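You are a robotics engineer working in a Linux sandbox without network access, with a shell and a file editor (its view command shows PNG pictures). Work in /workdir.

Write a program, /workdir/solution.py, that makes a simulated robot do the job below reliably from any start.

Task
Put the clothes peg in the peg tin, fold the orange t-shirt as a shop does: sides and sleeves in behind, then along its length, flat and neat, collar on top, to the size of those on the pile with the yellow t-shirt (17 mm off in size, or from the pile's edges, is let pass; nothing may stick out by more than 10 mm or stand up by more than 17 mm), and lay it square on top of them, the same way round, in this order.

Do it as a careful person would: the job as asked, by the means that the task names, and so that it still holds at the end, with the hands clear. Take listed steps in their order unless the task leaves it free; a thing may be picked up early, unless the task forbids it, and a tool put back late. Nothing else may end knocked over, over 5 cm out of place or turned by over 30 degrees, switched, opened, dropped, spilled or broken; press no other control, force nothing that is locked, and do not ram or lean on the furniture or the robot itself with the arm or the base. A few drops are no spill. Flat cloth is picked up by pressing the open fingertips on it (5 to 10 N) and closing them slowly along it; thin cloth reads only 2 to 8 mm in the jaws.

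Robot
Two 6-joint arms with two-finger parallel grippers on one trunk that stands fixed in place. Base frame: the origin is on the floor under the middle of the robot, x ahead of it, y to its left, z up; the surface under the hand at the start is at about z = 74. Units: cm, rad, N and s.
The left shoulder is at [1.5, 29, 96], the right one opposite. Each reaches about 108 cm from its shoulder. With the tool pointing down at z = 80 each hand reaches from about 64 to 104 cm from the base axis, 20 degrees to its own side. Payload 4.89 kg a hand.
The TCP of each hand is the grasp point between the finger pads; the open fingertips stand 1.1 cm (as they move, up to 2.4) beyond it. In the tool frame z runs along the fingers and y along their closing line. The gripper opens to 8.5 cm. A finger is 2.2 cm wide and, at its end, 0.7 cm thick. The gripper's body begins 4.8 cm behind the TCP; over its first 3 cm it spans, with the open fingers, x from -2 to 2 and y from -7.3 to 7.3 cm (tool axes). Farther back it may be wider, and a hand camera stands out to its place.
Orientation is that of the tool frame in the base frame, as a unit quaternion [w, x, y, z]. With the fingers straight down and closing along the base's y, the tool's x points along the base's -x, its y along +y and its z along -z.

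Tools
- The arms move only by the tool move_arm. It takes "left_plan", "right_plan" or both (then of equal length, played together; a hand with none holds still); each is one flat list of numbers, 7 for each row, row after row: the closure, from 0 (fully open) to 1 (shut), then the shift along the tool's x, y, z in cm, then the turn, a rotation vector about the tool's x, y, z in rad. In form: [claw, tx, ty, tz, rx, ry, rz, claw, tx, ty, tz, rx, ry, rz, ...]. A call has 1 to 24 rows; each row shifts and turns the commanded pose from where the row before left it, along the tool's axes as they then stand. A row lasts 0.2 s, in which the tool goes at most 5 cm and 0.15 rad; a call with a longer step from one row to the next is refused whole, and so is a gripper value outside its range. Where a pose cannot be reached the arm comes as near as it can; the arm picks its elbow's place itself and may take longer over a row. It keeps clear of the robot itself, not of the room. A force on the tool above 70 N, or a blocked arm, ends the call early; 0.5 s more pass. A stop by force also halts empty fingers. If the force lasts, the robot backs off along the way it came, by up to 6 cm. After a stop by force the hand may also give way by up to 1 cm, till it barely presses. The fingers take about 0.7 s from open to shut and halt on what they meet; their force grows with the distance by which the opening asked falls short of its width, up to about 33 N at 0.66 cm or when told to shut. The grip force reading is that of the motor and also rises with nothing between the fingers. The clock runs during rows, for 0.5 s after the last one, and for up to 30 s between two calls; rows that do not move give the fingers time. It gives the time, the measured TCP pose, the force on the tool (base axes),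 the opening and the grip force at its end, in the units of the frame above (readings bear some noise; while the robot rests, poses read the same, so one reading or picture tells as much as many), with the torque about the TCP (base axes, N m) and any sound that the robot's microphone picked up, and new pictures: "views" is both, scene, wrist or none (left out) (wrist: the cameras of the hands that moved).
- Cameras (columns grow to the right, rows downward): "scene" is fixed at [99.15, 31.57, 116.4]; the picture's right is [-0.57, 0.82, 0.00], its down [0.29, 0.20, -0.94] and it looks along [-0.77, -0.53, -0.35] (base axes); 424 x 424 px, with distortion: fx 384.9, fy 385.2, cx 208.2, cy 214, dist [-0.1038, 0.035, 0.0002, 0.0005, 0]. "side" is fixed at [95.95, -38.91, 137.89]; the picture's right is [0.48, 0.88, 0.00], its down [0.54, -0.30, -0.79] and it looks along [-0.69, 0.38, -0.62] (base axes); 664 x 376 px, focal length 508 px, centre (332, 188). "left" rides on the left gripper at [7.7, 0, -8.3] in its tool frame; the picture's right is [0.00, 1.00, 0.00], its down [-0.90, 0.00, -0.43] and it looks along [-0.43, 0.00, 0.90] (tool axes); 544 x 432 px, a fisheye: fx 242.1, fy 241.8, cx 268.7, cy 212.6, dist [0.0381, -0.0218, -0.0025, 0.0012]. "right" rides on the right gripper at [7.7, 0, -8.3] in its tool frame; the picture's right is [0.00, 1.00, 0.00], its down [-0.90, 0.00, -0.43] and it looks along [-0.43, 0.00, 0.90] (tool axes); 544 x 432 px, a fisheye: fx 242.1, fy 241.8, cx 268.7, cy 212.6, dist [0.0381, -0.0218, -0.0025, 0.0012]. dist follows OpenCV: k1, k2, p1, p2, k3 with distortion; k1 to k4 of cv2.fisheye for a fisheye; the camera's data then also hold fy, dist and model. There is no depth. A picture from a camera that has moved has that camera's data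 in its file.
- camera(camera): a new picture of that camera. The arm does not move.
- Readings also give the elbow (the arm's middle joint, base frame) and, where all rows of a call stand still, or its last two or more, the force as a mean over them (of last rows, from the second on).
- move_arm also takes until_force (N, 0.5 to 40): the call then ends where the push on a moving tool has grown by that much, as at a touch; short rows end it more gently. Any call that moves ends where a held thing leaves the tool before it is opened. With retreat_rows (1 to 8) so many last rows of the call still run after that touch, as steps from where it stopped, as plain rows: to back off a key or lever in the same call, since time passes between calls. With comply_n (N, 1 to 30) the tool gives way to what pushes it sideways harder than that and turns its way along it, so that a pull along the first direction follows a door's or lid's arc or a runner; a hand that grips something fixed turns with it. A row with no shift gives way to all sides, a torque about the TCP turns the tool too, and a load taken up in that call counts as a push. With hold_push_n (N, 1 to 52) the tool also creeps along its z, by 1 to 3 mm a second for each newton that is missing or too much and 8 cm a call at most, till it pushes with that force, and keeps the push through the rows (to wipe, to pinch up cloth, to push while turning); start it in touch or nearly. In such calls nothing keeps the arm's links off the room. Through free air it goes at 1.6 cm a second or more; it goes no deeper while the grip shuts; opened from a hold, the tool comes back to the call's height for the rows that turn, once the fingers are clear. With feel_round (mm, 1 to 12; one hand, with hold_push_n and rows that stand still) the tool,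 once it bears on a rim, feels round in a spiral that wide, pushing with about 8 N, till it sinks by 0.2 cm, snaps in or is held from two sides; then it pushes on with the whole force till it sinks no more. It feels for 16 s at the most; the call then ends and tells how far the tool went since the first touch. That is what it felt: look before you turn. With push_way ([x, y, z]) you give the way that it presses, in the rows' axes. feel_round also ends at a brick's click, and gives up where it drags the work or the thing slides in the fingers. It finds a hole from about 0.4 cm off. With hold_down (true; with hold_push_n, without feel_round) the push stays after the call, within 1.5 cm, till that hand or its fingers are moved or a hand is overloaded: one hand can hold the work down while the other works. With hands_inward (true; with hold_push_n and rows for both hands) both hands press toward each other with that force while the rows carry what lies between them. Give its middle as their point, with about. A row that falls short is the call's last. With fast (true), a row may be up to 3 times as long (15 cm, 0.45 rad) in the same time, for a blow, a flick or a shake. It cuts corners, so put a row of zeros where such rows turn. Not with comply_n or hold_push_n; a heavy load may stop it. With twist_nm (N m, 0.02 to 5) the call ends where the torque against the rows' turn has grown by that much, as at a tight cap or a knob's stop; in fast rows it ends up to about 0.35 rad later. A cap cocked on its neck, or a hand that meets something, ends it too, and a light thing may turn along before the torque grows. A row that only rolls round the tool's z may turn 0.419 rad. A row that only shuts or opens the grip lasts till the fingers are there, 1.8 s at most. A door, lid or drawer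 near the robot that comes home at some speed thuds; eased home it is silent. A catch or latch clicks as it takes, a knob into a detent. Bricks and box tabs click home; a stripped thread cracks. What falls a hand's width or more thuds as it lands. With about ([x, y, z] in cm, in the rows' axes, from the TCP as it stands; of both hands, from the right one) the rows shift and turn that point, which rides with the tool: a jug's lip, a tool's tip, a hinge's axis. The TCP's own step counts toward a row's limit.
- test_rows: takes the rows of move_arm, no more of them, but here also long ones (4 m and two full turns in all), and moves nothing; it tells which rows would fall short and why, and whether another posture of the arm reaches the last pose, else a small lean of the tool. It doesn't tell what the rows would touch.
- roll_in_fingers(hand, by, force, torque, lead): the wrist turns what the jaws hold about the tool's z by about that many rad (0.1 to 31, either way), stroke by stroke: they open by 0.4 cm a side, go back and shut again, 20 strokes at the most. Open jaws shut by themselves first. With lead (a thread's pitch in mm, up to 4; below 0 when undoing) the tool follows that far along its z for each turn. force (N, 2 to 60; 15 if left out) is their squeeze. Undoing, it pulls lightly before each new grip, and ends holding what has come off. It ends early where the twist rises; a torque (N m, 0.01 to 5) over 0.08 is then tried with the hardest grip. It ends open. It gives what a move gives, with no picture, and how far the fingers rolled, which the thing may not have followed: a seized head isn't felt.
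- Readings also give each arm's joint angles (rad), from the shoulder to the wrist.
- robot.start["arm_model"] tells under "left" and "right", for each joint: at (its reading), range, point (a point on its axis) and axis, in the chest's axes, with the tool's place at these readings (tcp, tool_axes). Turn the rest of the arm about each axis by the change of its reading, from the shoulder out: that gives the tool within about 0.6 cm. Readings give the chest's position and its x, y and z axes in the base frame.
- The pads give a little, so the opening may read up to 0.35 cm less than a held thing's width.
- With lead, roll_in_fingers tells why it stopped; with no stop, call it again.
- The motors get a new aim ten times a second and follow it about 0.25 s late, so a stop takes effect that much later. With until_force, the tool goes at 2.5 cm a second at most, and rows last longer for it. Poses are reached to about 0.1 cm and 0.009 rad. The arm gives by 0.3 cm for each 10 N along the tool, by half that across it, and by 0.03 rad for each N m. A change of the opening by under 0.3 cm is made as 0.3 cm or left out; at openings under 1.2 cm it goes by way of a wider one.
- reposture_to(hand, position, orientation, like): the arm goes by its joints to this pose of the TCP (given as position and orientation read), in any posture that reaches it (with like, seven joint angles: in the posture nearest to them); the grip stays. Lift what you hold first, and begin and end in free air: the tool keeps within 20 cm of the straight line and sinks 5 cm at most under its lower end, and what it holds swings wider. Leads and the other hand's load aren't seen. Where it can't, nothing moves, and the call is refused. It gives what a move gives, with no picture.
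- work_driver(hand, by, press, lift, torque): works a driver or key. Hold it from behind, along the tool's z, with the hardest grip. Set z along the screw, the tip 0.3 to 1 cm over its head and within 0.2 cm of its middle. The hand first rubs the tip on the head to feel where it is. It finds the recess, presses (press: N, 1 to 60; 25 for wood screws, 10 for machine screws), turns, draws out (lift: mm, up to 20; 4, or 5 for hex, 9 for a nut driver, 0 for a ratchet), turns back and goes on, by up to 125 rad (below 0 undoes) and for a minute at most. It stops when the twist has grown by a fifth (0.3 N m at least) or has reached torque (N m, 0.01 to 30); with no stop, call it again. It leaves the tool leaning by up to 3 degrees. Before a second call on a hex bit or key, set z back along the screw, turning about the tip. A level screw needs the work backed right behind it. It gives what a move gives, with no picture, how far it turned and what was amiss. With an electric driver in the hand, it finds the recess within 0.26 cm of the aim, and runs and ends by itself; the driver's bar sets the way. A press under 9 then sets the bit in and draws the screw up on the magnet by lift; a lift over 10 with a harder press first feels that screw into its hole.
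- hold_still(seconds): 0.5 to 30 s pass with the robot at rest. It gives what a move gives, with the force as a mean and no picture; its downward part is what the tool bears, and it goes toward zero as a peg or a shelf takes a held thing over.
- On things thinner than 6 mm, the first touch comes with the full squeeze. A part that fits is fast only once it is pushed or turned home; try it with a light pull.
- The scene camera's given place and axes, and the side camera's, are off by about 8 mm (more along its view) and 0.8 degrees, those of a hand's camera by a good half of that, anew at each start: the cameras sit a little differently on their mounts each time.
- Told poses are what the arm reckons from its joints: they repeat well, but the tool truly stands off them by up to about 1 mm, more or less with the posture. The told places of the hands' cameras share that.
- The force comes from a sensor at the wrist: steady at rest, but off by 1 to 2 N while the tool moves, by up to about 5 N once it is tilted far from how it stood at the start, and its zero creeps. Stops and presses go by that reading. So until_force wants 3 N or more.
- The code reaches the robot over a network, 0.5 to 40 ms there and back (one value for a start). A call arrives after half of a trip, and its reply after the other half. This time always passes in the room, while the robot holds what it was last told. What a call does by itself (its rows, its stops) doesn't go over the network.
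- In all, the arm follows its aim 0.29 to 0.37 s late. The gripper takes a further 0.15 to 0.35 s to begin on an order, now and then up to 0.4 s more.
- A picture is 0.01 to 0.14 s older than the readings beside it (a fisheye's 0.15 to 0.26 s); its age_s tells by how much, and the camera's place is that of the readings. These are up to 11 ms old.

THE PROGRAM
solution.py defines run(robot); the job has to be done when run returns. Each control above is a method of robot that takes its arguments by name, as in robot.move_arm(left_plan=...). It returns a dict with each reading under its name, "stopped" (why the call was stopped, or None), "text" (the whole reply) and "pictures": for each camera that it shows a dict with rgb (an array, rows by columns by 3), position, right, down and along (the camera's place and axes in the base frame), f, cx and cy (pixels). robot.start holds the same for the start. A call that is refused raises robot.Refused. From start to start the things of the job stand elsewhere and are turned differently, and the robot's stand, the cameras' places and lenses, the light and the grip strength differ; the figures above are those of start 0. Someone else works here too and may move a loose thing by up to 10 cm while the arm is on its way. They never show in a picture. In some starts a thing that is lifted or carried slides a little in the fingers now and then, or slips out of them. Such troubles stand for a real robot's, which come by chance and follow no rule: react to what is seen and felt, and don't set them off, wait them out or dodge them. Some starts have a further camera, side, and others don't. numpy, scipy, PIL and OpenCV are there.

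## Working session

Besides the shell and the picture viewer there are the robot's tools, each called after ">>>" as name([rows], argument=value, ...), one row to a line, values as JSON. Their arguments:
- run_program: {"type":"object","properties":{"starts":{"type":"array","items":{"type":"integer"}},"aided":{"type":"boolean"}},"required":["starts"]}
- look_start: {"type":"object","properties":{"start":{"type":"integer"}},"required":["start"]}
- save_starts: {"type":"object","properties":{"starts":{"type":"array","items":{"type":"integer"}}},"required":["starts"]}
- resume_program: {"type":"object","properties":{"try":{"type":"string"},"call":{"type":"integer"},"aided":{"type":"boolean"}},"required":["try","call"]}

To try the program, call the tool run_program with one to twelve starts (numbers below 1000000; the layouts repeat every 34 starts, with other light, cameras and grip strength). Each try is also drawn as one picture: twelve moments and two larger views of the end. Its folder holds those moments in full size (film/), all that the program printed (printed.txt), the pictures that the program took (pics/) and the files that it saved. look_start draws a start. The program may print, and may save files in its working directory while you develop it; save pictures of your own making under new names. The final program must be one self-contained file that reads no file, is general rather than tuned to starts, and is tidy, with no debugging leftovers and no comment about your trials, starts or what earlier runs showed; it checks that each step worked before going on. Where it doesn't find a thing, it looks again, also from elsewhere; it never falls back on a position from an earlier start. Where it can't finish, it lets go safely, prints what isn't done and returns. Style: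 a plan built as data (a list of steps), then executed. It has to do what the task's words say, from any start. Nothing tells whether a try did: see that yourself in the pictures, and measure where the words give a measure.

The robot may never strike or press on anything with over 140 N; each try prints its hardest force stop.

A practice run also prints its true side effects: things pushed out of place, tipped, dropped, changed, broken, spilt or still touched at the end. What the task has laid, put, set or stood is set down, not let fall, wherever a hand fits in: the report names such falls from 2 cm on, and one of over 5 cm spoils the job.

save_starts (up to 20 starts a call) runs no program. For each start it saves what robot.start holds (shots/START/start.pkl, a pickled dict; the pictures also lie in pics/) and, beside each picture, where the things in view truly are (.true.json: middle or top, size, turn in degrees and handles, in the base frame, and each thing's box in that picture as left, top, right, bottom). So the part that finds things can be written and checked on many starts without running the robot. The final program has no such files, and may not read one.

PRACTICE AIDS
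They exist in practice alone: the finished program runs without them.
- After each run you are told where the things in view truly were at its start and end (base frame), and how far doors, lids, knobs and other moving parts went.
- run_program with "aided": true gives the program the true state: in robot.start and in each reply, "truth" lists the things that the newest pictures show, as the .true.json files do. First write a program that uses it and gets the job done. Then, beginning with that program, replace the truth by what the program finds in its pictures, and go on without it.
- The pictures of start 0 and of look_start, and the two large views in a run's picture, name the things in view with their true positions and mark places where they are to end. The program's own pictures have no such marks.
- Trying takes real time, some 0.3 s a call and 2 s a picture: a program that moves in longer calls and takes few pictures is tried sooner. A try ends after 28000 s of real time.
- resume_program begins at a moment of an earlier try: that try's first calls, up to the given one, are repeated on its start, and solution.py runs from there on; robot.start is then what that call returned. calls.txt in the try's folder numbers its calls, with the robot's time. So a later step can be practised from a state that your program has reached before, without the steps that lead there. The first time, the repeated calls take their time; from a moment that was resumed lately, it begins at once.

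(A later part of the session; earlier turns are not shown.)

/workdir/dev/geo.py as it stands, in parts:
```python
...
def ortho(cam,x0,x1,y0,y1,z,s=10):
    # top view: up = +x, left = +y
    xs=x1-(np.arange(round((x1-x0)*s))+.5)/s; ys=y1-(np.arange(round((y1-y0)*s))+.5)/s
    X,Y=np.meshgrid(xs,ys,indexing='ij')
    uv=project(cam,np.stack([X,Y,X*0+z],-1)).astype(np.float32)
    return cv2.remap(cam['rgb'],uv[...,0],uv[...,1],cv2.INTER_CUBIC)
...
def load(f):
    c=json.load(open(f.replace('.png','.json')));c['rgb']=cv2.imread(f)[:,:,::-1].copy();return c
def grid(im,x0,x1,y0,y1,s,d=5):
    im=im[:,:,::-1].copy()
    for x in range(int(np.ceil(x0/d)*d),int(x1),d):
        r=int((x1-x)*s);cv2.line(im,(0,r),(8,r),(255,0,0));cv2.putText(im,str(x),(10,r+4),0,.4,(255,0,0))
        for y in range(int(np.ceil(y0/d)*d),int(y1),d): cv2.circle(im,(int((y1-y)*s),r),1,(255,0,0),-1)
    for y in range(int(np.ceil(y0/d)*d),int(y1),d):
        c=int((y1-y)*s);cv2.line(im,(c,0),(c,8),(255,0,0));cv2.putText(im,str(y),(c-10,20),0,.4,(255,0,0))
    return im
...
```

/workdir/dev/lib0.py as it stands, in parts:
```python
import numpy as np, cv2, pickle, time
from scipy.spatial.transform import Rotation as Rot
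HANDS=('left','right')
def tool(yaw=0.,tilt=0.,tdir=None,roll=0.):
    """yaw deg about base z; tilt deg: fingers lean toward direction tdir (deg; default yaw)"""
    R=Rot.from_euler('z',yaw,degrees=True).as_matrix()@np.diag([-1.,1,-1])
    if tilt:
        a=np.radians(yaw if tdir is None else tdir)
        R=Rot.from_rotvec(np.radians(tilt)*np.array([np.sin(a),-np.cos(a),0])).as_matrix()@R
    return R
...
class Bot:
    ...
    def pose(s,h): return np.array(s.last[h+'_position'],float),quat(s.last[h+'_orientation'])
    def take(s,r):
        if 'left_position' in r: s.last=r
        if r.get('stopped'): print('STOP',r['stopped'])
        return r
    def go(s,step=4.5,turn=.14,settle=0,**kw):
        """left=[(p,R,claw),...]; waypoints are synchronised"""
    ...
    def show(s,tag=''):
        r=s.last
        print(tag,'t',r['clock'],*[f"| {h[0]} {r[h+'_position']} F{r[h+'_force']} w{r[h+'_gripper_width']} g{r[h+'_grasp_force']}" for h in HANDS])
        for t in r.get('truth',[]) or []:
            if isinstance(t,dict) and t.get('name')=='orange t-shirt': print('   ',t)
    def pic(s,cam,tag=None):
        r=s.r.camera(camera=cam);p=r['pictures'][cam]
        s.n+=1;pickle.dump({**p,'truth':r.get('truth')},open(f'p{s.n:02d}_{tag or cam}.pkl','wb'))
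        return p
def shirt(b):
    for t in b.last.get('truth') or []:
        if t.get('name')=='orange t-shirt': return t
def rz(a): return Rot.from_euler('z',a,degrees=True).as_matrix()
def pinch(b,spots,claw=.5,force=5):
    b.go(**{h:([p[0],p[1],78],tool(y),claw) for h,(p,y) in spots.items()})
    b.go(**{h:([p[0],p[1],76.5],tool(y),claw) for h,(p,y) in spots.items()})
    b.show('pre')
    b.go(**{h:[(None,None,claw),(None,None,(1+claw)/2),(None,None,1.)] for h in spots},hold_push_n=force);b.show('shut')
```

View /workdir/dev/m.jpg

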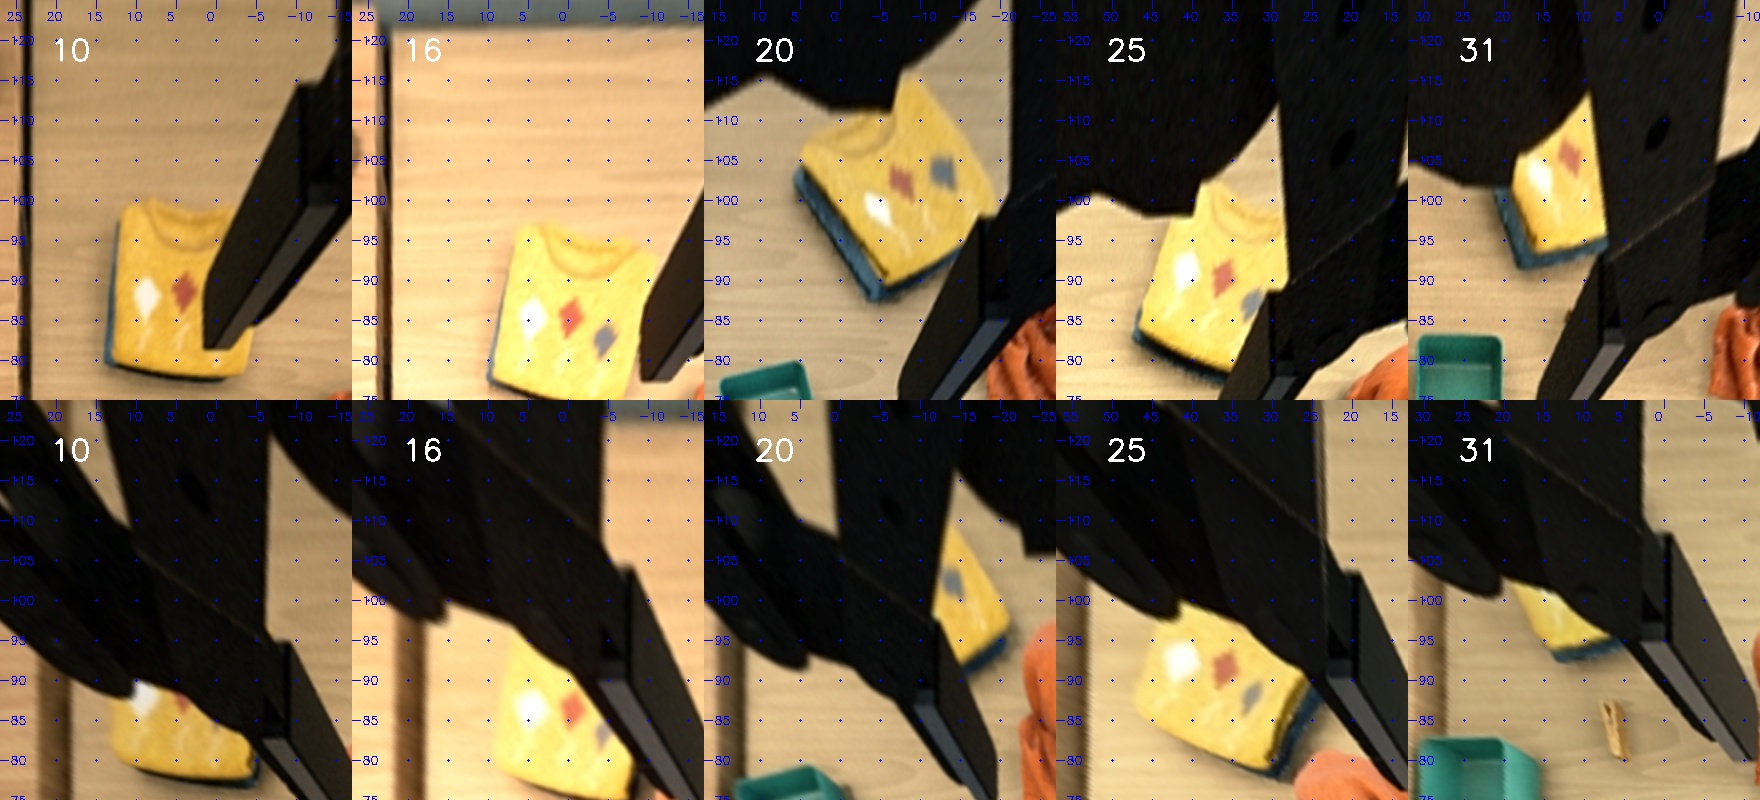

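```bash
cd /workdir/runs/; grep -v "^    {" 005_start0/printed.txt | cut -c1-300; cat 005_start0/calls.txt | tr '\n' ';'; grep -h STOP 005_start*/printed.txt
```

```text
1798396090.2844107
pre t 3.7 | l [54.96, 10.93, 108.91] F[-0.3, -0.5, -0.9] w8.5 g0.1 | r [60.32, -28.59, 76.48] F[0.4, 0.2, 1.3] w4.27 g0.2
shut t 6.9 | l [54.96, 10.93, 108.91] F[-0.6, -0.5, -0.8] w8.5 g0.1 | r [60.36, -28.52, 76.67] F[0.0, -0.1, 5.6] w0.49 g32.4
hang t 11.0 | l [54.97, 10.93, 108.9] F[-0.5, -0.6, -0.5] w8.5 g0.1 | r [52.3, -11.88, 125.71] F[-0.4, -0.2, -0.5] w0.45 g33.2
laid t 14.6 | l [54.97, 10.94, 108.91] F[-0.2, -0.4, -0.4] w8.5 g0.1 | r [51.93, -54.98, 79.97] F[0.0, 0.9, -0.8] w0.45 g32.6
look t 17.7 | l [49.24, -10.02, 104.9] F[-0.2, -0.8, -0.6] w8.5 g0.1 | r [51.98, -54.98, 79.97] F[-0.7, 0.3, 0.1] w0.45 g33.0
pre t 20.6 | l [60.34, -15.95, 76.68] F[-0.2, -0.1, 5.3] w4.27 g1.1 | r [51.98, -54.98, 79.97] F[0.4, 0.2, 0.1] w0.45 g33.0
shut t 23.4 | l [60.33, -15.96, 76.93] F[-1.3, 0.3, 6.1] w0.49 g33.5 | r [51.97, -54.97, 79.98] F[0.4, 0.1, 0.1] w0.45 g32.8
both t 26.4 | l [66.76, -13.57, 112.03] F[-0.3, -0.9, -0.4] w0.49 g33.1 | r [67.56, -50.56, 114.94] F[-0.2, -0.2, -0.9] w0.45 g32.4
down t 31.1 | l [70.39, -13.07, 77.96] F[-0.5, -0.5, -0.5] w0.49 g32.9 | r [70.19, -51.03, 77.98] F[-0.2, -0.5, 0.3] w0.45 g32.4
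end t 36.4 | l [54.96, 9.9, 110.09] F[-0.3, -1.1, -1.1] w8.5 g0.0 | r [62.54, -32.12, 105.89] F[-1.0, -0.5, -0.3] w8.5 g0.2
1798396299.5986092
1 1.6 s move_arm;2 2.8 s move_arm;3 3.7 s move_arm;4 6.9 s move_arm;5 11.0 s move_arm;6 14.6 s move_arm;7 17.7 s move_arm;8 17.7 s camera;9 19.8 s move_arm;10 20.6 s move_arm;11 23.4 s move_arm;12 26.4 s move_arm;13 26.4 s camera;14 26.4 s camera;15 26.5 s camera;16 31.1 s move_arm;17 36.4 s move_arm;18 36.4 s camera;
```

```bash
cd /workdir/dev; python3 - <<'E'
s=open('lib0.py').read()
s=s.replace("import numpy as np, cv2, pickle, time","import numpy as np, cv2, pickle, time, os\nLOG=open('log.txt','a',buffering=1)\ndef log(*a): print(*a,file=LOG)\ndef variant(tag):\n    os.makedirs('/tmp/var',exist_ok=True)\n    for i in range(99):\n        try: os.mkdir(f'/tmp/var/{tag}{i}'); return i\n        except FileExistsError: pass")
s=s.replace("        if r.get('stopped'): print('STOP',r['stopped'])","        if r.get('stopped'): log('STOP',r['stopped'])\n        for l in r['text'].split('\\n'):\n            if not l.startswith(('clock','left_','right_','chest','left joints','right joints')): log('TXT',l)")
s=s.replace("        print(tag,'t'","        log(tag,'t'").replace("print('   ',t)","log('    ',t['own_corners'],'neck',t['neck'],'top',t['top_z'],'open',t['lies_open'])")
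s=s.replace("s.n+=1;pickle.dump({**p,'truth':r.get('truth')},open(f'p{s.n:02d}_{tag or cam}.pkl','wb'))","s.n+=1;pickle.dump({**p,'truth':r.get('truth')},open(f'p{s.n:02d}_{tag or cam}.pkl','wb'));cv2.imwrite(f'p{s.n:02d}_{tag or cam}.jpg',p['rgb'][:,:,::-1],[1,95])")
s=s.replace("def pinch(b,spots,claw=.5,force=5):","def pinch(b,spots,claw=.5,force=5,z=76.5):").replace("""    b.go(**{h:([p[0],p[1],78],tool(y),claw) for h,(p,y) in spots.items()})
    b.go(**{h:([p[0],p[1],76.5],tool(y),claw) for h,(p,y) in spots.items()})""","""    b.go(**{h:[([p[0],p[1],82],tool(y),claw),([p[0],p[1],78],tool(y),claw),([p[0],p[1],z],tool(y),claw)] for h,(p,y) in spots.items()})""")
open('lib0.py','w').write(s)
E
cat > e3.py <<'E'
def both(b,pts,yc,half,**kw):
    return b.go(left=[([x,yc+half,z],None) for x,z in pts],right=[([x,yc-half,z],None) for x,z in pts],**kw)
def letgo(b,claw=.5):
    b.go(**{h:(None,None,claw) for h in HANDS})
    b.go(**{h:(b.pose(h)[0]+[0,0,8],None) for h in HANDS})
def look(b,x=62,y=-32):
    b.go(left=([55,10,105],tool(0),.6),right=([x,y,106],tool(0,-20),0));b.pic('right','top');b.show('look')
def run(robot):
    v=variant('e3');log('variant',v,time.time());print('variant',v)
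    b=Bot(robot)
    t=shirt(b);oc=np.array(t['own_corners']);a=oc[2]-oc[0];ang=np.degrees(np.arctan2(a[1],a[0]))+26
    g=oc[2]+rz(ang)@np.array([0.0,0.5,0])
    b.go(right=([g[0],g[1],90],tool(ang-30),.5))
    pinch(b,{'right':(g,ang-30)})
    x=g[0]-8
    b.go(right=[([g[0],g[1],100],None),([x,-14,126],tool(-90))],settle=3);b.show('hang')
    b.go(right=[([x,-14,119],None),([x,-57,80],None)],left=[([54,10,108],tool(-45),.5),([x-3,-10,105],tool(-90,-20))]);b.show('laid')
    b.pic('left','line')
    oc=np.array(shirt(b)['own_corners'])
    pinch(b,{'left':(oc[3]+[0,-1,0],-90)})
    xs=x+18;yc=-32
    b.go(left=[([oc[3][0],oc[3][1],100],None),([x,yc+19,114],None)],right=[([x,-48,100],None),([x,yc-19,114],None)],settle=3);b.show('both')
    both(b,[(xs-32,112),(xs-32,104),(xs,78)],yc,19);b.show('down')
    letgo(b);look(b)
    t=shirt(b);oc=np.array(t['own_corners']);n=np.array(t['neck'])
    if v<6:
        yaw,claw,f=[(-90,.5,5),(0,.5,5),(-90,.7,2),(0,.7,2),(0,.8,5),(0,.75,1)][v]
        pl=n+[3,10.5,0];pr=n+[3,-10.5,0]
        pinch(b,{'left':(pl,yaw),'right':(pr,yaw)},claw,f,z=77.)
        b.go(left=(pl+[3,0,9],None),right=(pr+[3,0,9],None));b.pic('left','held');b.pic('right','held');b.show('held')
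        both(b,[(pl[0]+5,100),(pl[0],122)],yc,10.5,settle=2);b.show('up');b.pic('scene')
        both(b,[(38,122),(38,114),(79,78)],yc,10.5);b.show('down')
        letgo(b);look(b)
    else:
        yaw,claw,f,inx,iny=[(0,.5,5,.3,2),(-90,.5,5,2,.3),(0,.7,5,1.5,2),(0,.5,5,.3,2),(-90,.5,5,2,2),(0,.7,5,.5,3)][v-6]
        pl=oc[0]+[inx,-iny,0];pr=oc[1]+[inx,iny,0]
        if pl[1]<pr[1]: pl,pr=oc[1]+[inx,-iny,0],oc[0]+[inx,iny,0]
        pinch(b,{'left':(pl,yaw),'right':(pr,yaw)},claw,f)
        b.go(left=(pl+[1,0,9],None),right=(pr+[1,0,9],None));b.pic('left','held');b.pic('right','held');b.show('held')
        hw=16-iny-.5
        both(b,[(55,105),(58,122)],yc,hw,settle=2);b.show('up');b.pic('scene')
        if v<9: both(b,[(38,122),(38,114),(79,78)],yc,hw)
        else: both(b,[(76,122),(76,114),(39,78)],yc,hw)
        b.show('down')
        letgo(b);look(b)
    log(time.time())
E
cat lib0.py e3.py > ../solution.py
```

```text
(no output)
```

>>> run_program(starts=[0,34,68,102,136,170,204,238,272,306,340,374], aided=true)

```text
start 0: the program ran to its end; ended at 65 s after 26 calls; force stops 0; side effects: none; picture: runs/006_start0/film.png
truly, at the start (base frame, cm): clothes peg middle [47.6, -8.5, 74.8], turned 168.0 degrees; peg tin top [45.9, 9.2, 74.4], turned -91.0 degrees; orange t-shirt middle [53.7, -20.2, 77.2], its own corners (two of the hem, then the upper outer ends) [[46.0, -22.1, 74.1], [53.0, -20.0, 74.1], [60.3, -29.0, 74.1], [47.0, -13.6, 74.1]], the middle of its top edge [62.4, -21.0, 74.5], 20% lying open; peg tin middle [45.9, 9.2, 76.0], turned -91.0 degrees; folded yellow t-shirt middle [76.4, 3.6, 77.1], turned -66.0 degrees; folded blue t-shirt middle [77.2, 4.3, 75.0], turned -69.0 degrees; miniature television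 middle [73.5, -61.0, 76.7], turned -86.0 degrees; mug middle [70.0, 38.0, 80.7], turned -70.0 degrees; miniature window shade middle [81.3, -59.0, 75.4], turned -88.0 degrees
truly, at the end (base frame, cm): clothes peg middle [47.6, -8.4, 74.8], turned 169.0 degrees; peg tin top [45.9, 9.2, 74.4], turned -91.0 degrees; orange t-shirt middle [61.1, -32.7, 74.4], its own corners (two of the hem, then the upper outer ends) [[75.4, -16.7, 75.8], [78.1, -46.1, 75.9], [51.0, -54.8, 74.9], [48.2, -10.1, 74.9]], the middle of its top edge [41.4, -34.4, 74.2], 90% lying open; peg tin middle [45.9, 9.2, 76.0], turned -91.0 degrees; folded yellow t-shirt middle [76.4, 3.6, 77.1], turned -66.0 degrees; folded blue t-shirt middle [77.2, 4.3, 75.0], turned -69.0 degrees; mug middle [70.0, 38.0, 80.7], turned -70.0 degrees; miniature television middle [73.5, -61.0, 76.7], turned -86.0 degrees
variant 6

start 34: the program ran to its end; ended at 61 s after 26 calls; force stops 0; side effects: none; picture: runs/006_start34/film.png
truly, at the start (base frame, cm): clothes peg middle [47.6, -8.5, 74.8], turned 168.0 degrees; peg tin top [45.9, 9.2, 74.4], turned -91.0 degrees; orange t-shirt middle [53.7, -20.2, 77.2], its own corners (two of the hem, then the upper outer ends) [[46.0, -22.1, 74.1], [53.0, -20.0, 74.1], [60.3, -29.1, 74.1], [47.0, -13.6, 74.1]], the middle of its top edge [62.4, -21.0, 74.5], 20% lying open; peg tin middle [45.9, 9.2, 76.0], turned -91.0 degrees; folded yellow t-shirt middle [76.4, 3.6, 77.1], turned -66.0 degrees; folded blue t-shirt middle [77.2, 4.3, 75.0], turned -69.0 degrees; miniature television middle [73.5, -61.0, 76.7], turned -86.0 degrees; mug middle [70.0, 38.0, 80.7], turned -70.0 degrees; miniature window shade middle [81.3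, -59.0, 75.4], turned -88.0 degrees
truly, at the end (base frame, cm): clothes peg middle [47.6, -8.5, 74.8], turned 168.0 degrees; peg tin top [45.9, 9.2, 74.4], turned -91.0 degrees; orange t-shirt middle [59.2, -31.9, 74.4], its own corners (two of the hem, then the upper outer ends) [[77.6, -16.0, 75.8], [77.8, -47.3, 75.2], [49.2, -54.7, 75.6], [47.9, -8.7, 76.5]], the middle of its top edge [39.3, -32.4, 74.2], 92% lying open; peg tin middle [45.9, 9.2, 76.0], turned -91.0 degrees; folded yellow t-shirt middle [76.4, 3.6, 77.1], turned -66.0 degrees; folded blue t-shirt middle [77.2, 4.3, 75.0], turned -69.0 degrees; mug middle [70.0, 38.0, 80.7], turned -70.0 degrees; miniature television middle [73.5, -61.0, 76.7], turned -86.0 degrees
variant 7

start 68: the program ran to its end; ended at 55 s after 26 calls; force stops 0; side effects: none; picture: runs/006_start68/film.png
truly, at the start (base frame, cm): clothes peg middle [47.6, -8.5, 74.8], turned 168.0 degrees; peg tin top [45.9, 9.2, 74.4], turned -91.0 degrees; orange t-shirt middle [53.7, -20.2, 77.2], its own corners (two of the hem, then the upper outer ends) [[46.0, -22.1, 74.1], [53.0, -20.0, 74.1], [60.3, -29.0, 74.1], [47.0, -13.6, 74.1]], the middle of its top edge [62.4, -21.0, 74.5], 20% lying open; peg tin middle [45.9, 9.2, 76.0], turned -91.0 degrees; miniature television middle [73.5, -61.0, 76.7], turned -86.0 degrees; miniature window shade middle [81.3, -59.0, 75.4], turned -88.0 degrees; miniature fireplace middle [89.2, -59.0, 81.5], turned -84.0 degrees; miniature canvas middle [73.5, -70.5, 75.3], turned -90.0 degrees; folded yellow t-shirt middle [76.4, 3.6, 77.1], turned -66.0 degrees
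truly, at the end (base frame, cm): clothes peg middle [47.6, -8.5, 74.8], turned 168.0 degrees; peg tin top [45.9, 9.2, 74.4], turned -91.0 degrees; orange t-shirt middle [60.0, -28.1, 76.4], its own corners (two of the hem, then the upper outer ends) [[56.2, -10.5, 74.2], [60.8, -38.7, 79.7], [61.0, -50.2, 74.6], [57.1, -17.0, 74.1]], the middle of its top edge [60.2, -34.7, 74.1], 23% lying open; peg tin middle [45.9, 9.2, 76.0], turned -91.0 degrees; folded yellow t-shirt middle [76.4, 3.6, 77.1], turned -66.0 degrees; folded blue t-shirt middle [77.2, 4.3, 75.0], turned -69.0 degrees; mug middle [70.0, 38.0, 80.7], turned -70.0 degrees; miniature television middle [73.5, -61.0, 76.7], turned -86.0 degrees
variant 11

start 102: the program ran to its end; ended at 61 s after 26 calls; force stops 0; side effects: none; picture: runs/006_start102/film.png
truly, at the start (base frame, cm): clothes peg middle [47.6, -8.5, 74.8], turned 168.0 degrees; peg tin top [45.9, 9.2, 74.4], turned -91.0 degrees; orange t-shirt middle [53.7, -20.2, 77.2], its own corners (two of the hem, then the upper outer ends) [[46.0, -22.1, 74.1], [53.0, -20.0, 74.1], [60.3, -29.1, 74.1], [47.0, -13.6, 74.1]], the middle of its top edge [62.4, -21.0, 74.5], 20% lying open; peg tin middle [45.9, 9.2, 76.0], turned -91.0 degrees; folded yellow t-shirt middle [76.4, 3.6, 77.1], turned -66.0 degrees; folded blue t-shirt middle [77.2, 4.3, 75.0], turned -69.0 degrees; miniature television middle [73.5, -61.0, 76.7], turned -86.0 degrees; mug middle [70.0, 38.0, 80.7], turned -70.0 degrees; miniature window shade middle [81.3, -59.0, 75.4], turned -88.0 degrees; miniature fireplace middle [89.2, -59.0, 81.5], turned -84.0 degrees; kettle switch middle [84.3, 37.3, 79.8], turned to 0.0 degrees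 (shut 0.0, open 14.0); miniature canvas middle [73.5, -70.5, 75.3], turned -90.0 degrees
truly, at the end (base frame, cm): clothes peg middle [47.7, -8.1, 74.8], turned 175.0 degrees; peg tin top [45.9, 9.2, 74.4], turned -91.0 degrees; orange t-shirt middle [57.9, -25.8, 76.4], its own corners (two of the hem, then the upper outer ends) [[63.1, -14.0, 76.9], [55.6, -40.4, 76.6], [61.8, -45.8, 74.8], [56.2, -13.3, 74.1]], the middle of its top edge [59.9, -29.1, 74.1], 23% lying open; peg tin middle [45.9, 9.2, 76.0], turned -91.0 degrees; folded yellow t-shirt middle [76.4, 3.6, 77.1], turned -66.0 degrees; folded blue t-shirt middle [77.2, 4.3, 75.0], turned -69.0 degrees; mug middle [70.0, 38.0, 80.7], turned -70.0 degrees; miniature television middle [73.5, -61.0, 76.7], turned -86.0 degrees; miniature window shade middle [81.3, -59.0, 75.4], turned -88.0 degrees
truly, parts that move: kettle switch turns from 0 (shut) to 14 (open) degrees: 0 at the start, 0 to 0 on the way, 0 at the end
variant 10

start 136: the program ran to its end; ended at 63 s after 26 calls; force stops 0; side effects: none; picture: runs/006_start136/film.png
truly, at the start (base frame, cm): clothes peg middle [47.6, -8.5, 74.8], turned 168.0 degrees; peg tin top [45.9, 9.2, 74.4], turned -91.0 degrees; orange t-shirt middle [53.7, -20.2, 77.2], its own corners (two of the hem, then the upper outer ends) [[46.0, -22.1, 74.1], [53.0, -20.0, 74.1], [60.3, -29.0, 74.1], [47.0, -13.6, 74.1]], the middle of its top edge [62.4, -21.0, 74.5], 20% lying open; miniature television middle [73.5, -61.0, 76.7], turned -86.0 degrees; peg tin middle [45.9, 9.2, 76.0], turned -91.0 degrees; miniature window shade middle [81.3, -59.0, 75.4], turned -88.0 degrees; miniature fireplace middle [89.2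, -59.0, 81.5], turned -84.0 degrees; miniature canvas middle [73.5, -70.5, 75.3], turned -90.0 degrees; folded yellow t-shirt middle [76.4, 3.6, 77.1], turned -66.0 degrees; mug middle [70.0, 38.0, 80.7], turned -70.0 degrees; folded blue t-shirt middle [77.2, 4.3, 75.0], turned -69.0 degrees; miniature cabinet middle [81.5, -73.0, 76.8], turned -86.0 degrees
truly, at the end (base frame, cm): clothes peg middle [47.6, -8.5, 74.8], turned 168.0 degrees; peg tin top [45.9, 9.2, 74.4], turned -91.0 degrees; orange t-shirt middle [69.7, -32.8, 75.5], its own corners (two of the hem, then the upper outer ends) [[52.0, -20.6, 74.8], [57.3, -44.6, 75.9], [69.3, -51.4, 74.5], [67.0, -13.4, 74.8]], the middle of its top edge [72.7, -32.1, 77.1], 49% lying open; peg tin middle [45.9, 9.2, 76.0], turned -91.0 degrees; folded yellow t-shirt middle [76.4, 3.6, 77.1], turned -66.0 degrees; folded blue t-shirt middle [77.2, 4.3, 75.0], turned -69.0 degrees; mug middle [70.0, 38.0, 80.7], turned -70.0 degrees; miniature television middle [73.5, -61.0, 76.7], turned -86.0 degrees; miniature window shade middle [81.3, -59.0, 75.4], turned -88.0 degrees
variant 0

start 170: the program ran to its end; ended at 63 s after 26 calls; force stops 0; side effects: none; picture: runs/006_start170/film.png
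truly, at the start (base frame, cm): clothes peg middle [47.6, -8.5, 74.8], turned 168.0 degrees; peg tin top [45.9, 9.2, 74.4], turned -91.0 degrees; orange t-shirt middle [53.7, -20.2, 77.2], its own corners (two of the hem, then the upper outer ends) [[46.0, -22.1, 74.1], [53.0, -20.0, 74.1], [60.3, -29.0, 74.1], [47.0, -13.6, 74.1]], the middle of its top edge [62.4, -21.0, 74.5], 20% lying open; peg tin middle [45.9, 9.2, 76.0], turned -91.0 degrees; folded yellow t-shirt middle [76.4, 3.6, 77.1], turned -66.0 degrees; folded blue t-shirt middle [77.2, 4.3, 75.0], turned -69.0 degrees; mug middle [70.0, 38.0, 80.7], turned -70.0 degrees; miniature television middle [73.5, -61.0, 76.7], turned -86.0 degrees
truly, at the end (base frame, cm): clothes peg middle [47.6, -8.5, 74.8], turned 168.0 degrees; peg tin top [45.9, 9.2, 74.4], turned -91.0 degrees; orange t-shirt middle [60.9, -31.2, 74.5], its own corners (two of the hem, then the upper outer ends) [[74.1, -17.0, 74.6], [76.2, -45.9, 76.7], [50.7, -52.6, 74.4], [50.5, -8.8, 75.8]], the middle of its top edge [41.2, -30.5, 74.2], 86% lying open; peg tin middle [45.9, 9.2, 76.0], turned -91.0 degrees; folded yellow t-shirt middle [76.4, 3.6, 77.1], turned -66.0 degrees; folded blue t-shirt middle [77.2, 4.3, 75.0], turned -69.0 degrees; mug middle [70.0, 38.0, 80.7], turned -70.0 degrees; miniature television middle [73.5, -61.0, 76.7], turned -86.0 degrees
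variant 8

start 204: the program ran to its end; ended at 55 s after 26 calls; force stops 0; side effects: none; picture: runs/006_start204/film.png
truly, at the start (base frame, cm): clothes peg middle [47.6, -8.5, 74.8], turned 168.0 degrees; peg tin top [45.9, 9.2, 74.4], turned -91.0 degrees; orange t-shirt middle [53.7, -20.2, 77.2], its own corners (two of the hem, then the upper outer ends) [[46.0, -22.1, 74.1], [53.0, -20.0, 74.1], [60.3, -29.0, 74.1], [47.0, -13.6, 74.1]], the middle of its top edge [62.4, -21.0, 74.5], 20% lying open; folded yellow t-shirt middle [76.4, 3.6, 77.1], turned -66.0 degrees; folded blue t-shirt middle [77.2, 4.3, 75.0], turned -69.0 degrees; peg tin middle [45.9, 9.2, 76.0], turned -91.0 degrees; mug middle [70.0, 38.0, 80.7], turned -70.0 degrees; kettle switch middle [84.3, 37.3, 79.8], turned to 0.0 degrees (shut 0.0, open 14.0)
truly, at the end (base frame, cm): clothes peg middle [47.6, -8.5, 74.8], turned 168.0 degrees; peg tin top [45.9, 9.2, 74.4], turned -91.0 degrees; orange t-shirt middle [61.2, -31.5, 75.0], its own corners (two of the hem, then the upper outer ends) [[46.9, -20.0, 74.2], [41.7, -45.4, 74.8], [66.9, -42.6, 74.1], [68.1, -20.4, 74.8]], the middle of its top edge [76.2, -31.7, 74.4], 71% lying open; peg tin middle [45.9, 9.2, 76.0], turned -91.0 degrees; folded yellow t-shirt middle [76.4, 3.6, 77.1], turned -66.0 degrees; folded blue t-shirt middle [77.2, 4.3, 75.0], turned -69.0 degrees; mug middle [70.0, 38.0, 80.7], turned -70.0 degrees; miniature television middle [73.5, -61.0, 76.7], turned -86.0 degrees; miniature window shade middle [81.3, -59.0, 75.4], turned -88.0 degrees
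truly, parts that move: kettle switch turns from 0 (shut) to 14 (open) degrees: 0 at the start, 0 to 0 on the way, 0 at the end
variant 4

start 238: the program ran to its end; ended at 61 s after 26 calls; force stops 0; side effects: none; picture: runs/006_start238/film.png
truly, at the start (base frame, cm): clothes peg middle [47.6, -8.5, 74.8], turned 168.0 degrees; peg tin top [45.9, 9.2, 74.4], turned -91.0 degrees; orange t-shirt middle [53.7, -20.2, 77.2], its own corners (two of the hem, then the upper outer ends) [[46.0, -22.1, 74.1], [53.0, -20.0, 74.1], [60.3, -29.1, 74.1], [47.0, -13.6, 74.1]], the middle of its top edge [62.4, -21.0, 74.5], 20% lying open; peg tin middle [45.9, 9.2, 76.0], turned -91.0 degrees; folded yellow t-shirt middle [76.4, 3.6, 77.1], turned -66.0 degrees; folded blue t-shirt middle [77.2, 4.3, 75.0], turned -69.0 degrees; miniature television middle [73.5, -61.0, 76.7], turned -86.0 degrees; mug middle [70.0, 38.0, 80.7], turned -70.0 degrees; miniature window shade middle [81.3, -59.0, 75.4], turned -88.0 degrees; miniature fireplace middle [89.2, -59.0, 81.5], turned -84.0 degrees; miniature canvas middle [73.5, -70.5, 75.3], turned -90.0 degrees
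truly, at the end (base frame, cm): clothes peg middle [47.6, -8.5, 74.8], turned 168.0 degrees; peg tin top [45.9, 9.2, 74.4], turned -91.0 degrees; orange t-shirt middle [63.0, -30.2, 74.9], its own corners (two of the hem, then the upper outer ends) [[42.8, -17.2, 74.5], [45.1, -40.6, 74.2], [67.1, -48.9, 74.6], [70.6, -16.3, 74.8]], the middle of its top edge [72.5, -31.0, 75.6], 73% lying open; peg tin middle [45.9, 9.2, 76.0], turned -91.0 degrees; folded yellow t-shirt middle [76.4, 3.6, 77.1], turned -66.0 degrees; folded blue t-shirt middle [77.2, 4.3, 75.0], turned -69.0 degrees; mug middle [70.0, 38.0, 80.7], turned -70.0 degrees; miniature television middle [73.5, -61.0, 76.7], turned -86.0 degrees; miniature window shade middle [81.3, -59.0, 75.4], turned -88.0 degrees
variant 3

start 272: the program ran to its end; ended at 62 s after 26 calls; force stops 0; side effects: none; picture: runs/006_start272/film.png
truly, at the start (base frame, cm): clothes peg middle [47.6, -8.5, 74.8], turned 168.0 degrees; peg tin top [45.9, 9.2, 74.4], turned -91.0 degrees; orange t-shirt middle [53.7, -20.2, 77.2], its own corners (two of the hem, then the upper outer ends) [[46.0, -22.1, 74.1], [53.0, -20.0, 74.1], [60.3, -29.0, 74.1], [47.0, -13.6, 74.1]], the middle of its top edge [62.4, -21.0, 74.5], 20% lying open; peg tin middle [45.9, 9.2, 76.0], turned -91.0 degrees; miniature television middle [73.5, -61.0, 76.7], turned -86.0 degrees; folded yellow t-shirt middle [76.4, 3.6, 77.1], turned -66.0 degrees; folded blue t-shirt middle [77.2, 4.3, 75.0], turned -69.0 degrees; miniature window shade middle [81.3, -59.0, 75.4], turned -88.0 degrees; miniature fireplace middle [89.2, -59.0, 81.5], turned -84.0 degrees; miniature canvas middle [73.5, -70.5, 75.3],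 turned -90.0 degrees; mug middle [70.0, 38.0, 80.7], turned -70.0 degrees; miniature cabinet middle [81.5, -73.0, 76.8], turned -86.0 degrees
truly, at the end (base frame, cm): clothes peg middle [47.6, -8.5, 74.8], turned 168.0 degrees; peg tin top [45.9, 9.2, 74.4], turned -91.0 degrees; orange t-shirt middle [61.7, -30.6, 75.0], its own corners (two of the hem, then the upper outer ends) [[39.8, -18.3, 74.2], [41.4, -38.5, 74.2], [68.6, -44.2, 74.8], [68.7, -18.7, 75.0]], the middle of its top edge [74.8, -31.6, 75.3], 70% lying open; peg tin middle [45.9, 9.2, 76.0], turned -91.0 degrees; folded yellow t-shirt middle [76.4, 3.6, 77.1], turned -66.0 degrees; folded blue t-shirt middle [77.2, 4.3, 75.0], turned -69.0 degrees; mug middle [70.0, 38.0, 80.7], turned -70.0 degrees; miniature television middle [73.5, -61.0, 76.7], turned -86.0 degrees; miniature window shade middle [81.3, -59.0, 75.4], turned -88.0 degrees
variant 5

start 306: the program ran to its end; ended at 62 s after 26 calls; force stops 0; side effects: none; picture: runs/006_start306/film.png
truly, at the start (base frame, cm): clothes peg middle [47.6, -8.5, 74.8], turned 168.0 degrees; peg tin top [45.9, 9.2, 74.4], turned -91.0 degrees; orange t-shirt middle [53.7, -20.2, 77.2], its own corners (two of the hem, then the upper outer ends) [[46.0, -22.1, 74.1], [53.0, -20.0, 74.1], [60.3, -29.0, 74.1], [47.0, -13.6, 74.1]], the middle of its top edge [62.4, -21.0, 74.5], 20% lying open; folded yellow t-shirt middle [76.4, 3.6, 77.1], turned -66.0 degrees; peg tin middle [45.9, 9.2, 76.0], turned -91.0 degrees; folded blue t-shirt middle [77.2, 4.3, 75.0], turned -69.0 degrees; mug middle [70.0, 38.0, 80.7], turned -70.0 degrees; kettle switch middle [84.3, 37.3, 79.8], turned to 0.0 degrees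 (shut 0.0, open 14.0)
truly, at the end (base frame, cm): clothes peg middle [47.7, -8.4, 74.8], turned 170.0 degrees; peg tin top [45.9, 9.2, 74.4], turned -91.0 degrees; orange t-shirt middle [71.8, -31.8, 75.1], its own corners (two of the hem, then the upper outer ends) [[53.6, -17.8, 74.2], [57.8, -48.5, 74.3], [73.5, -47.7, 74.9], [69.3, -15.2, 75.0]], the middle of its top edge [71.9, -30.8, 75.8], 56% lying open; peg tin middle [45.9, 9.2, 76.0], turned -91.0 degrees; folded yellow t-shirt middle [76.4, 3.6, 77.1], turned -66.0 degrees; folded blue t-shirt middle [77.2, 4.3, 75.0], turned -69.0 degrees; mug middle [70.0, 38.0, 80.7], turned -70.0 degrees; miniature television middle [73.5, -61.0, 76.7], turned -86.0 degrees; miniature window shade middle [81.3, -59.0, 75.4], turned -88.0 degrees
truly, parts that move: kettle switch turns from 0 (shut) to 14 (open) degrees: 0 at the start, 0 to 0 on the way, 0 at the end
variant 1

start 340: the program ran to its end; ended at 56 s after 26 calls; force stops 0; side effects: none; picture: runs/006_start340/film.png
truly, at the start (base frame, cm): clothes peg middle [47.6, -8.5, 74.8], turned 168.0 degrees; peg tin top [45.9, 9.2, 74.4], turned -91.0 degrees; orange t-shirt middle [53.7, -20.2, 77.2], its own corners (two of the hem, then the upper outer ends) [[46.0, -22.1, 74.1], [53.0, -20.0, 74.1], [60.3, -29.0, 74.1], [47.0, -13.6, 74.1]], the middle of its top edge [62.4, -21.0, 74.5], 20% lying open; folded yellow t-shirt middle [76.4, 3.6, 77.1], turned -66.0 degrees; folded blue t-shirt middle [77.2, 4.3, 75.0], turned -69.0 degrees; peg tin middle [45.9, 9.2, 76.0], turned -91.0 degrees; mug middle [70.0, 38.0, 80.7], turned -70.0 degrees; miniature television middle [73.5, -61.0, 76.7], turned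 -86.0 degrees; kettle switch middle [84.3, 37.3, 79.8], turned to 0.0 degrees (shut 0.0, open 14.0)
truly, at the end (base frame, cm): clothes peg middle [47.6, -8.5, 74.8], turned 168.0 degrees; peg tin top [45.9, 9.2, 74.4], turned -91.0 degrees; orange t-shirt middle [62.2, -51.9, 76.4], its own corners (two of the hem, then the upper outer ends) [[56.8, -51.7, 74.1], [46.8, -50.1, 74.2], [64.4, -59.3, 74.7], [56.8, -39.8, 75.3]], the middle of its top edge [62.8, -48.0, 74.2], 27% lying open; peg tin middle [45.9, 9.2, 76.0], turned -91.0 degrees; folded yellow t-shirt middle [76.4, 3.6, 77.1], turned -66.0 degrees; folded blue t-shirt middle [77.2, 4.3, 75.0], turned -69.0 degrees; mug middle [70.0, 38.0, 80.7], turned -70.0 degrees; miniature television middle [73.5, -61.0, 76.7], turned -86.0 degrees; miniature window shade middle [81.3, -59.0, 75.4], turned -88.0 degrees
truly, parts that move: kettle switch turns from 0 (shut) to 14 (open) degrees: 0 at the start, 0 to 0 on the way, 0 at the end
variant 9

start 374: the program ran to its end; ended at 62 s after 26 calls; force stops 0; side effects: none; picture: runs/006_start374/film.png
truly, at the start (base frame, cm): clothes peg middle [47.6, -8.5, 74.8], turned 168.0 degrees; peg tin top [45.9, 9.2, 74.4], turned -91.0 degrees; orange t-shirt middle [53.7, -20.2, 77.2], its own corners (two of the hem, then the upper outer ends) [[46.0, -22.1, 74.1], [53.0, -20.0, 74.1], [60.3, -29.0, 74.1], [47.0, -13.6, 74.1]], the middle of its top edge [62.4, -21.0, 74.5], 20% lying open; peg tin middle [45.9, 9.2, 76.0], turned -91.0 degrees; folded yellow t-shirt middle [76.4, 3.6, 77.1], turned -66.0 degrees; folded blue t-shirt middle [77.2, 4.3, 75.0], turned -69.0 degrees; miniature television middle [73.5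, -61.0, 76.7], turned -86.0 degrees; mug middle [70.0, 38.0, 80.7], turned -70.0 degrees; miniature window shade middle [81.3, -59.0, 75.4], turned -88.0 degrees; miniature fireplace middle [89.2, -59.0, 81.5], turned -84.0 degrees; miniature canvas middle [73.5, -70.5, 75.3], turned -90.0 degrees; kettle switch middle [84.3, 37.3, 79.8], turned to 0.0 degrees (shut 0.0, open 14.0)
truly, at the end (base frame, cm): clothes peg middle [47.6, -8.4, 74.8], turned 168.0 degrees; peg tin top [45.9, 9.2, 74.4], turned -91.0 degrees; orange t-shirt middle [60.2, -32.2, 74.4], its own corners (two of the hem, then the upper outer ends) [[36.6, -17.8, 74.2], [38.9, -47.6, 74.2], [69.9, -53.8, 74.3], [69.3, -9.4, 74.4]], the middle of its top edge [80.3, -31.7, 74.2], 95% lying open; peg tin middle [45.9, 9.2, 76.0], turned -91.0 degrees; folded yellow t-shirt middle [76.4, 3.6, 77.1], turned -66.0 degrees; folded blue t-shirt middle [77.2, 4.3, 75.0], turned -69.0 degrees; mug middle [70.0, 38.0, 80.7], turned -70.0 degrees; miniature television middle [73.5, -61.0, 76.7], turned -86.0 degrees; miniature window shade middle [81.3, -59.0, 75.4], turned -88.0 degrees
truly, parts that move: kettle switch turns from 0 (shut) to 14 (open) degrees: 0 at the start, 0 to 0 on the way, 0 at the end
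variant 2
```

```bash
cd /workdir/runs; for d in 006*; do echo $d $(head -1 $d/log.txt) $(tail -1 $d/log.txt| cut -c1-20); done; cat 006*/log.txt | grep -E 'TXT|STOP' | cut -c1-200| sort | uniq -c | sort -rn | head -20
```

```text
006_start0 variant 6 1798396642.1030412 1798397263.3358333
006_start102 variant 10 1798396650.7661479 1798397219.3096666
006_start136 variant 0 1798396578.6225095 1798397251.454622
006_start170 variant 8 1798396647.8421443 1798397235.332036
006_start204 variant 4 1798396580.4320579 1798397109.4470139
006_start238 variant 3 1798396580.2578974 1798397172.8539064
006_start272 variant 5 1798396580.840025 1798397186.0605843
006_start306 variant 1 1798396579.8549256 1798397249.810149
006_start34 variant 7 1798396645.166082 1798397225.2120209
006_start340 variant 9 1798396650.6114972 1798397169.1761787
006_start374 variant 2 1798396580.0853405 1798397302.9179418
006_start68 variant 11 1798396651.5143945 1798397213.3312042
      6 TXT left hand out of reach, approached as far as the arm can: row 1 (row 1: joint 3 at its end (1 is at the shoulder); short by 2.0 cm and 0.0 rad)
      4 TXT left hand out of reach, approached as far as the arm can: row 1 (row 1: joint 3 at its end (1 is at the shoulder); short by 3.7 cm and 0.0 rad)
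      2 TXT left hand out of reach, approached as far as the arm can: row 21 (row 21: joint 3 at its end (1 is at the shoulder); short by 3.9 cm and 0.0 rad)
      2 TXT left hand out of reach, approached as far as the arm can: row 10 (row 10: joint 3 at its end (1 is at the shoulder); short by 0.5 cm and 0.0 rad)
      2 TXT left hand out of reach, approached as far as the arm can: row 1 (row 1: joint 3 at its end (1 is at the shoulder); short by 3.6 cm and 0.0 rad)
      2 TXT left hand out of reach, approached as far as the arm can: row 1 (row 1: joint 3 at its end (1 is at the shoulder); short by 1.1 cm and 0.0 rad)
      1 TXT left hand out of reach, approached as far as the arm can: row 9 (row 9: joint 3 at its end (1 is at the shoulder); short by 1.8 cm and 0.0 rad)
      1 TXT left hand out of reach, approached as far as the arm can: row 9 (row 9: joint 3 at its end (1 is at the shoulder); short by 0.6 cm and 0.0 rad)
      1 TXT left hand out of reach, approached as far as the arm can: row 6 (row 6: joint 3 at its end (1 is at the shoulder); short by 3.8 cm and 0.0 rad)
      1 TXT left hand out of reach, approached as far as the arm can: row 6 (row 6: joint 3 at its end (1 is at the shoulder); short by 2.9 cm and 0.0 rad)
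      1 TXT left hand out of reach, approached as far as the arm can: row 6 (row 6: joint 3 at its end (1 is at the shoulder); short by 1.9 cm and 0.0 rad)
      1 TXT left hand out of reach, approached as far as the arm can: row 6 (row 6: joint 3 at its end (1 is at the shoulder); short by 1.0 cm and 0.0 rad)
      1 TXT left hand out of reach, approached as far as the arm can: row 5 (row 5: joint 3 at its end (1 is at the shoulder); short by 1.9 cm and 0.0 rad)
      1 TXT left hand out of reach, approached as far as the arm can: row 5 (row 5: joint 3 at its end (1 is at the shoulder); short by 1.0 cm and 0.0 rad)
      1 TXT left hand out of reach, approached as far as the arm can: row 22 (row 22: joint 3 at its end (1 is at the shoulder); short by 4.1 cm and 0.0 rad)
      1 TXT left hand out of reach, approached as far as the arm can: row 22 (row 22: joint 3 at its end (1 is at the shoulder); short by 4.0 cm and 0.0 rad)
      1 TXT left hand out of reach, approached as far as the arm can: row 22 (row 22: joint 3 at its end (1 is at the shoulder); short by 3.9 cm and 0.0 rad)
      1 TXT left hand out of reach, approached as far as the arm can: row 21 (row 21: joint 3 at its end (1 is at the shoulder); short by 4.0 cm and 0.0 rad)
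      1 TXT left hand out of reach, approached as far as the arm can: row 20 (row 20: joint 3 at its end (1 is at the shoulder); short by 4.0 cm and 0.0 rad)
      1 TXT left hand out of reach, approached as far as the arm can: row 20 (row 20: joint 3 at its end (1 is at the shoulder); short by 3.9 cm and 0.0 rad)
```

```bash
cd /workdir/runs; mkdir -p /tmp/v; for d in 006*; do v=$(head -1 $d/log.txt | cut -d' ' -f2); ln -sfn $PWD/$d /tmp/v/$(printf %02d $v); done; ls /tmp/v/00/*.jpg | tr '\n' ' '; cat > ../dev/tops.py <<'E'
import sys;sys.path.insert(0,'/workdir/dev')
from geo import *
# tops.py cols scale x0 x1 y0 y1 z files
c=int(sys.argv[1]);s,x0,x1,y0,y1,z=map(float,sys.argv[2:8]);out=[]
for f in sys.argv[8:]:
    im=grid(ortho(pickle.load(open(f,'rb')),x0,x1,y0,y1,z,s),x0,x1,y0,y1,s,10)
    t='/'.join(f.split('/')[-2:])[:-4]
    cv2.putText(im,t,(3,im.shape[0]-6),0,.5,(0,0,0),3);cv2.putText(im,t,(3,im.shape[0]-6),0,.5,(255,255,255),1);out.append(im)
while len(out)%c: out.append(out[0]*0)
cv2.imwrite('/workdir/dev/m.jpg',np.vstack([np.hstack(out[i:i+c]) for i in range(0,len(out),c)]),[1,88])
E
python3 ../dev/tops.py 4 8 33 87 -60 -4 74.3 /tmp/v/*/p06_top.pkl; grep -vE 'TXT.*out of reach' /tmp/v/02/log.txt | cut -c1-190
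```

```text
/tmp/v/00/p01_line.jpg /tmp/v/00/p02_top.jpg /tmp/v/00/p03_held.jpg /tmp/v/00/p04_held.jpg /tmp/v/00/p05_scene.jpg /tmp/v/00/p06_top.jpg variant 2 1798396580.0853405
pre t 3.1 | l [54.91, 11.06, 101.54] F[0.1, -0.3, -0.1] w8.51 g0.0 | r [60.31, -28.53, 76.53] F[0.1, 0.1, 1.6] w4.32 g0.1
     [[46.0, -22.1, 74.1], [53.0, -20.0, 74.1], [60.3, -29.1, 74.1], [47.0, -13.6, 74.1]] neck [62.4, -21.0, 74.5] top 85.1 open 0.2
shut t 5.8 | l [54.9, 11.06, 101.54] F[0.2, -0.3, -0.1] w8.51 g0.1 | r [60.36, -28.49, 76.66] F[-1.0, 1.2, 5.3] w0.44 g43.3
     [[46.0, -22.1, 74.1], [53.1, -20.1, 74.1], [60.1, -28.4, 75.3], [47.0, -13.6, 74.1]] neck [62.5, -21.1, 74.5] top 84.9 open 0.2
hang t 9.9 | l [54.91, 11.06, 101.54] F[0.1, -0.4, 0.1] w8.51 g0.0 | r [52.14, -13.76, 125.69] F[-0.2, -0.2, -0.7] w0.44 g42.4
     [[44.2, -12.1, 77.4], [55.9, -22.0, 93.9], [52.1, -13.5, 124.3], [57.6, -11.5, 79.8]] neck [46.1, -9.9, 102.7] top 125.6 open 0.11
laid t 14.3 | l [49.32, -9.99, 104.97] F[0.2, 0.4, -0.3] w4.28 g0.0 | r [52.16, -56.89, 79.99] F[-0.7, 0.3, 0.3] w0.44 g42.8
     [[47.8, -25.8, 74.2], [50.7, -37.0, 74.1], [52.1, -56.6, 78.6], [55.8, -14.1, 74.1]] neck [44.8, -35.6, 74.5] top 79.9 open 0.38
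pre t 16.7 | l [55.79, -15.06, 76.53] F[0.4, 0.3, -0.1] w4.28 g0.0 | r [52.25, -56.93, 79.97] F[-0.7, 0.8, 0.6] w0.44 g42.4
     [[47.8, -25.9, 74.2], [50.7, -37.0, 74.1], [52.2, -56.6, 78.6], [56.1, -14.2, 74.1]] neck [44.8, -35.6, 74.7] top 79.9 open 0.39
shut t 19.8 | l [55.84, -15.05, 76.57] F[-0.1, -1.2, 5.0] w0.39 g43.1 | r [52.24, -56.93, 79.97] F[-0.7, 0.7, 0.5] w0.44 g43.0
     [[47.8, -25.9, 74.2], [50.7, -37.0, 74.1], [52.2, -56.6, 78.6], [55.8, -14.2, 75.6]] neck [44.9, -35.3, 75.1] top 79.9 open 0.37
both t 23.1 | l [52.36, -13.04, 113.66] F[0.8, -0.4, -0.7] w0.39 g42.4 | r [52.39, -51.06, 113.98] F[-0.5, 0.1, -0.4] w0.44 g43.1
     [[53.7, -18.4, 79.7], [51.3, -48.4, 81.2], [52.4, -50.8, 112.6], [52.3, -12.1, 112.7]] neck [46.8, -31.9, 99.6] top 113.9 open 0.24
down t 26.9 | l [70.32, -13.09, 78.02] F[-0.5, 0.4, -0.1] w0.39 g43.4 | r [70.21, -50.81, 78.04] F[-0.4, -0.4, 0.2] w0.44 g42.4
     [[39.3, -16.9, 74.3], [40.7, -48.8, 75.3], [70.2, -50.5, 76.7], [70.3, -12.2, 77.1]] neck [57.9, -32.1, 74.7] top 78.0 open 0.68
look t 33.3 | l [54.94, 10.02, 104.91] F[1.1, -0.3, 0.3] w3.4 g0.0 | r [62.04, -32.09, 106.08] F[-0.4, -1.8, 0.0] w8.51 g0.1
     [[39.3, -16.9, 74.3], [40.8, -48.8, 75.3], [69.6, -52.2, 76.2], [71.2, -11.2, 75.4]] neck [58.0, -32.0, 74.6] top 77.6 open 0.69
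pre t 36.8 | l [61.05, -21.48, 77.03] F[0.8, 0.1, 0.2] w2.71 g0.0 | r [61.07, -42.54, 77.05] F[-0.3, -0.1, 1.0] w2.53 g0.1
     [[39.3, -16.9, 74.3], [40.8, -48.8, 75.3], [69.5, -52.3, 76.2], [71.2, -11.2, 75.4]] neck [58.0, -32.1, 74.6] top 77.6 open 0.69
shut t 47.7 | l [61.1, -21.48, 76.89] F[1.6, -0.1, 2.2] w0.21 g43.4 | r [61.08, -42.54, 76.93] F[0.3, -0.2, 2.2] w0.39 g10.1
     [[39.4, -17.0, 74.2], [40.8, -48.8, 75.3], [69.1, -52.7, 76.0], [67.8, -9.9, 75.5]] neck [58.6, -32.3, 75.7] top 77.5 open 0.67
held t 48.8 | l [63.99, -21.48, 83.53] F[0.5, -0.1, -0.6] w0.21 g42.1 | r [63.93, -42.49, 83.59] F[-0.3, -0.2, 0.0] w0.39 g9.5
     [[39.4, -17.0, 74.2], [40.8, -48.8, 75.3], [69.8, -52.8, 76.0], [67.6, -9.9, 75.4]] neck [61.7, -32.4, 81.9] top 84.1 open 0.69
up t 50.6 | l [65.33, -21.34, 102.69] F[0.9, 0.4, 0.0] w0.21 g43.2 | r [65.21, -42.58, 103.57] F[0.0, 0.7, 0.0] w0.39 g9.5
     [[47.4, -17.7, 74.2], [48.2, -49.4, 75.3], [61.8, -48.3, 90.5], [60.9, -19.2, 88.9]] neck [63.2, -32.3, 101.5] top 103.3 open 0.44
down t 55.8 | l [72.74, -21.37, 83.47] F[0.5, -0.8, -0.5] w0.21 g42.5 | r [75.87, -42.46, 80.72] F[-0.7, 0.2, 0.4] w0.39 g10.4
     [[36.6, -17.8, 74.2], [38.9, -47.6, 74.2], [68.4, -52.6, 74.3], [68.5, -10.0, 74.9]] neck [73.5, -32.7, 81.4] top 83.7 open 0.84
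look t 62.3 | l [54.91, 9.89, 105.02] F[1.2, 0.4, -0.1] w3.36 g0.1 | r [62.0, -32.04, 105.98] F[-0.7, -1.3, -0.5] w8.51 g0.0
     [[36.6, -17.8, 74.2], [38.9, -47.6, 74.2], [69.9, -53.8, 74.3], [69.3, -9.4, 74.4]] neck [80.3, -31.7, 74.2] top 76.2 open 0.95
1798397302.9179418
```

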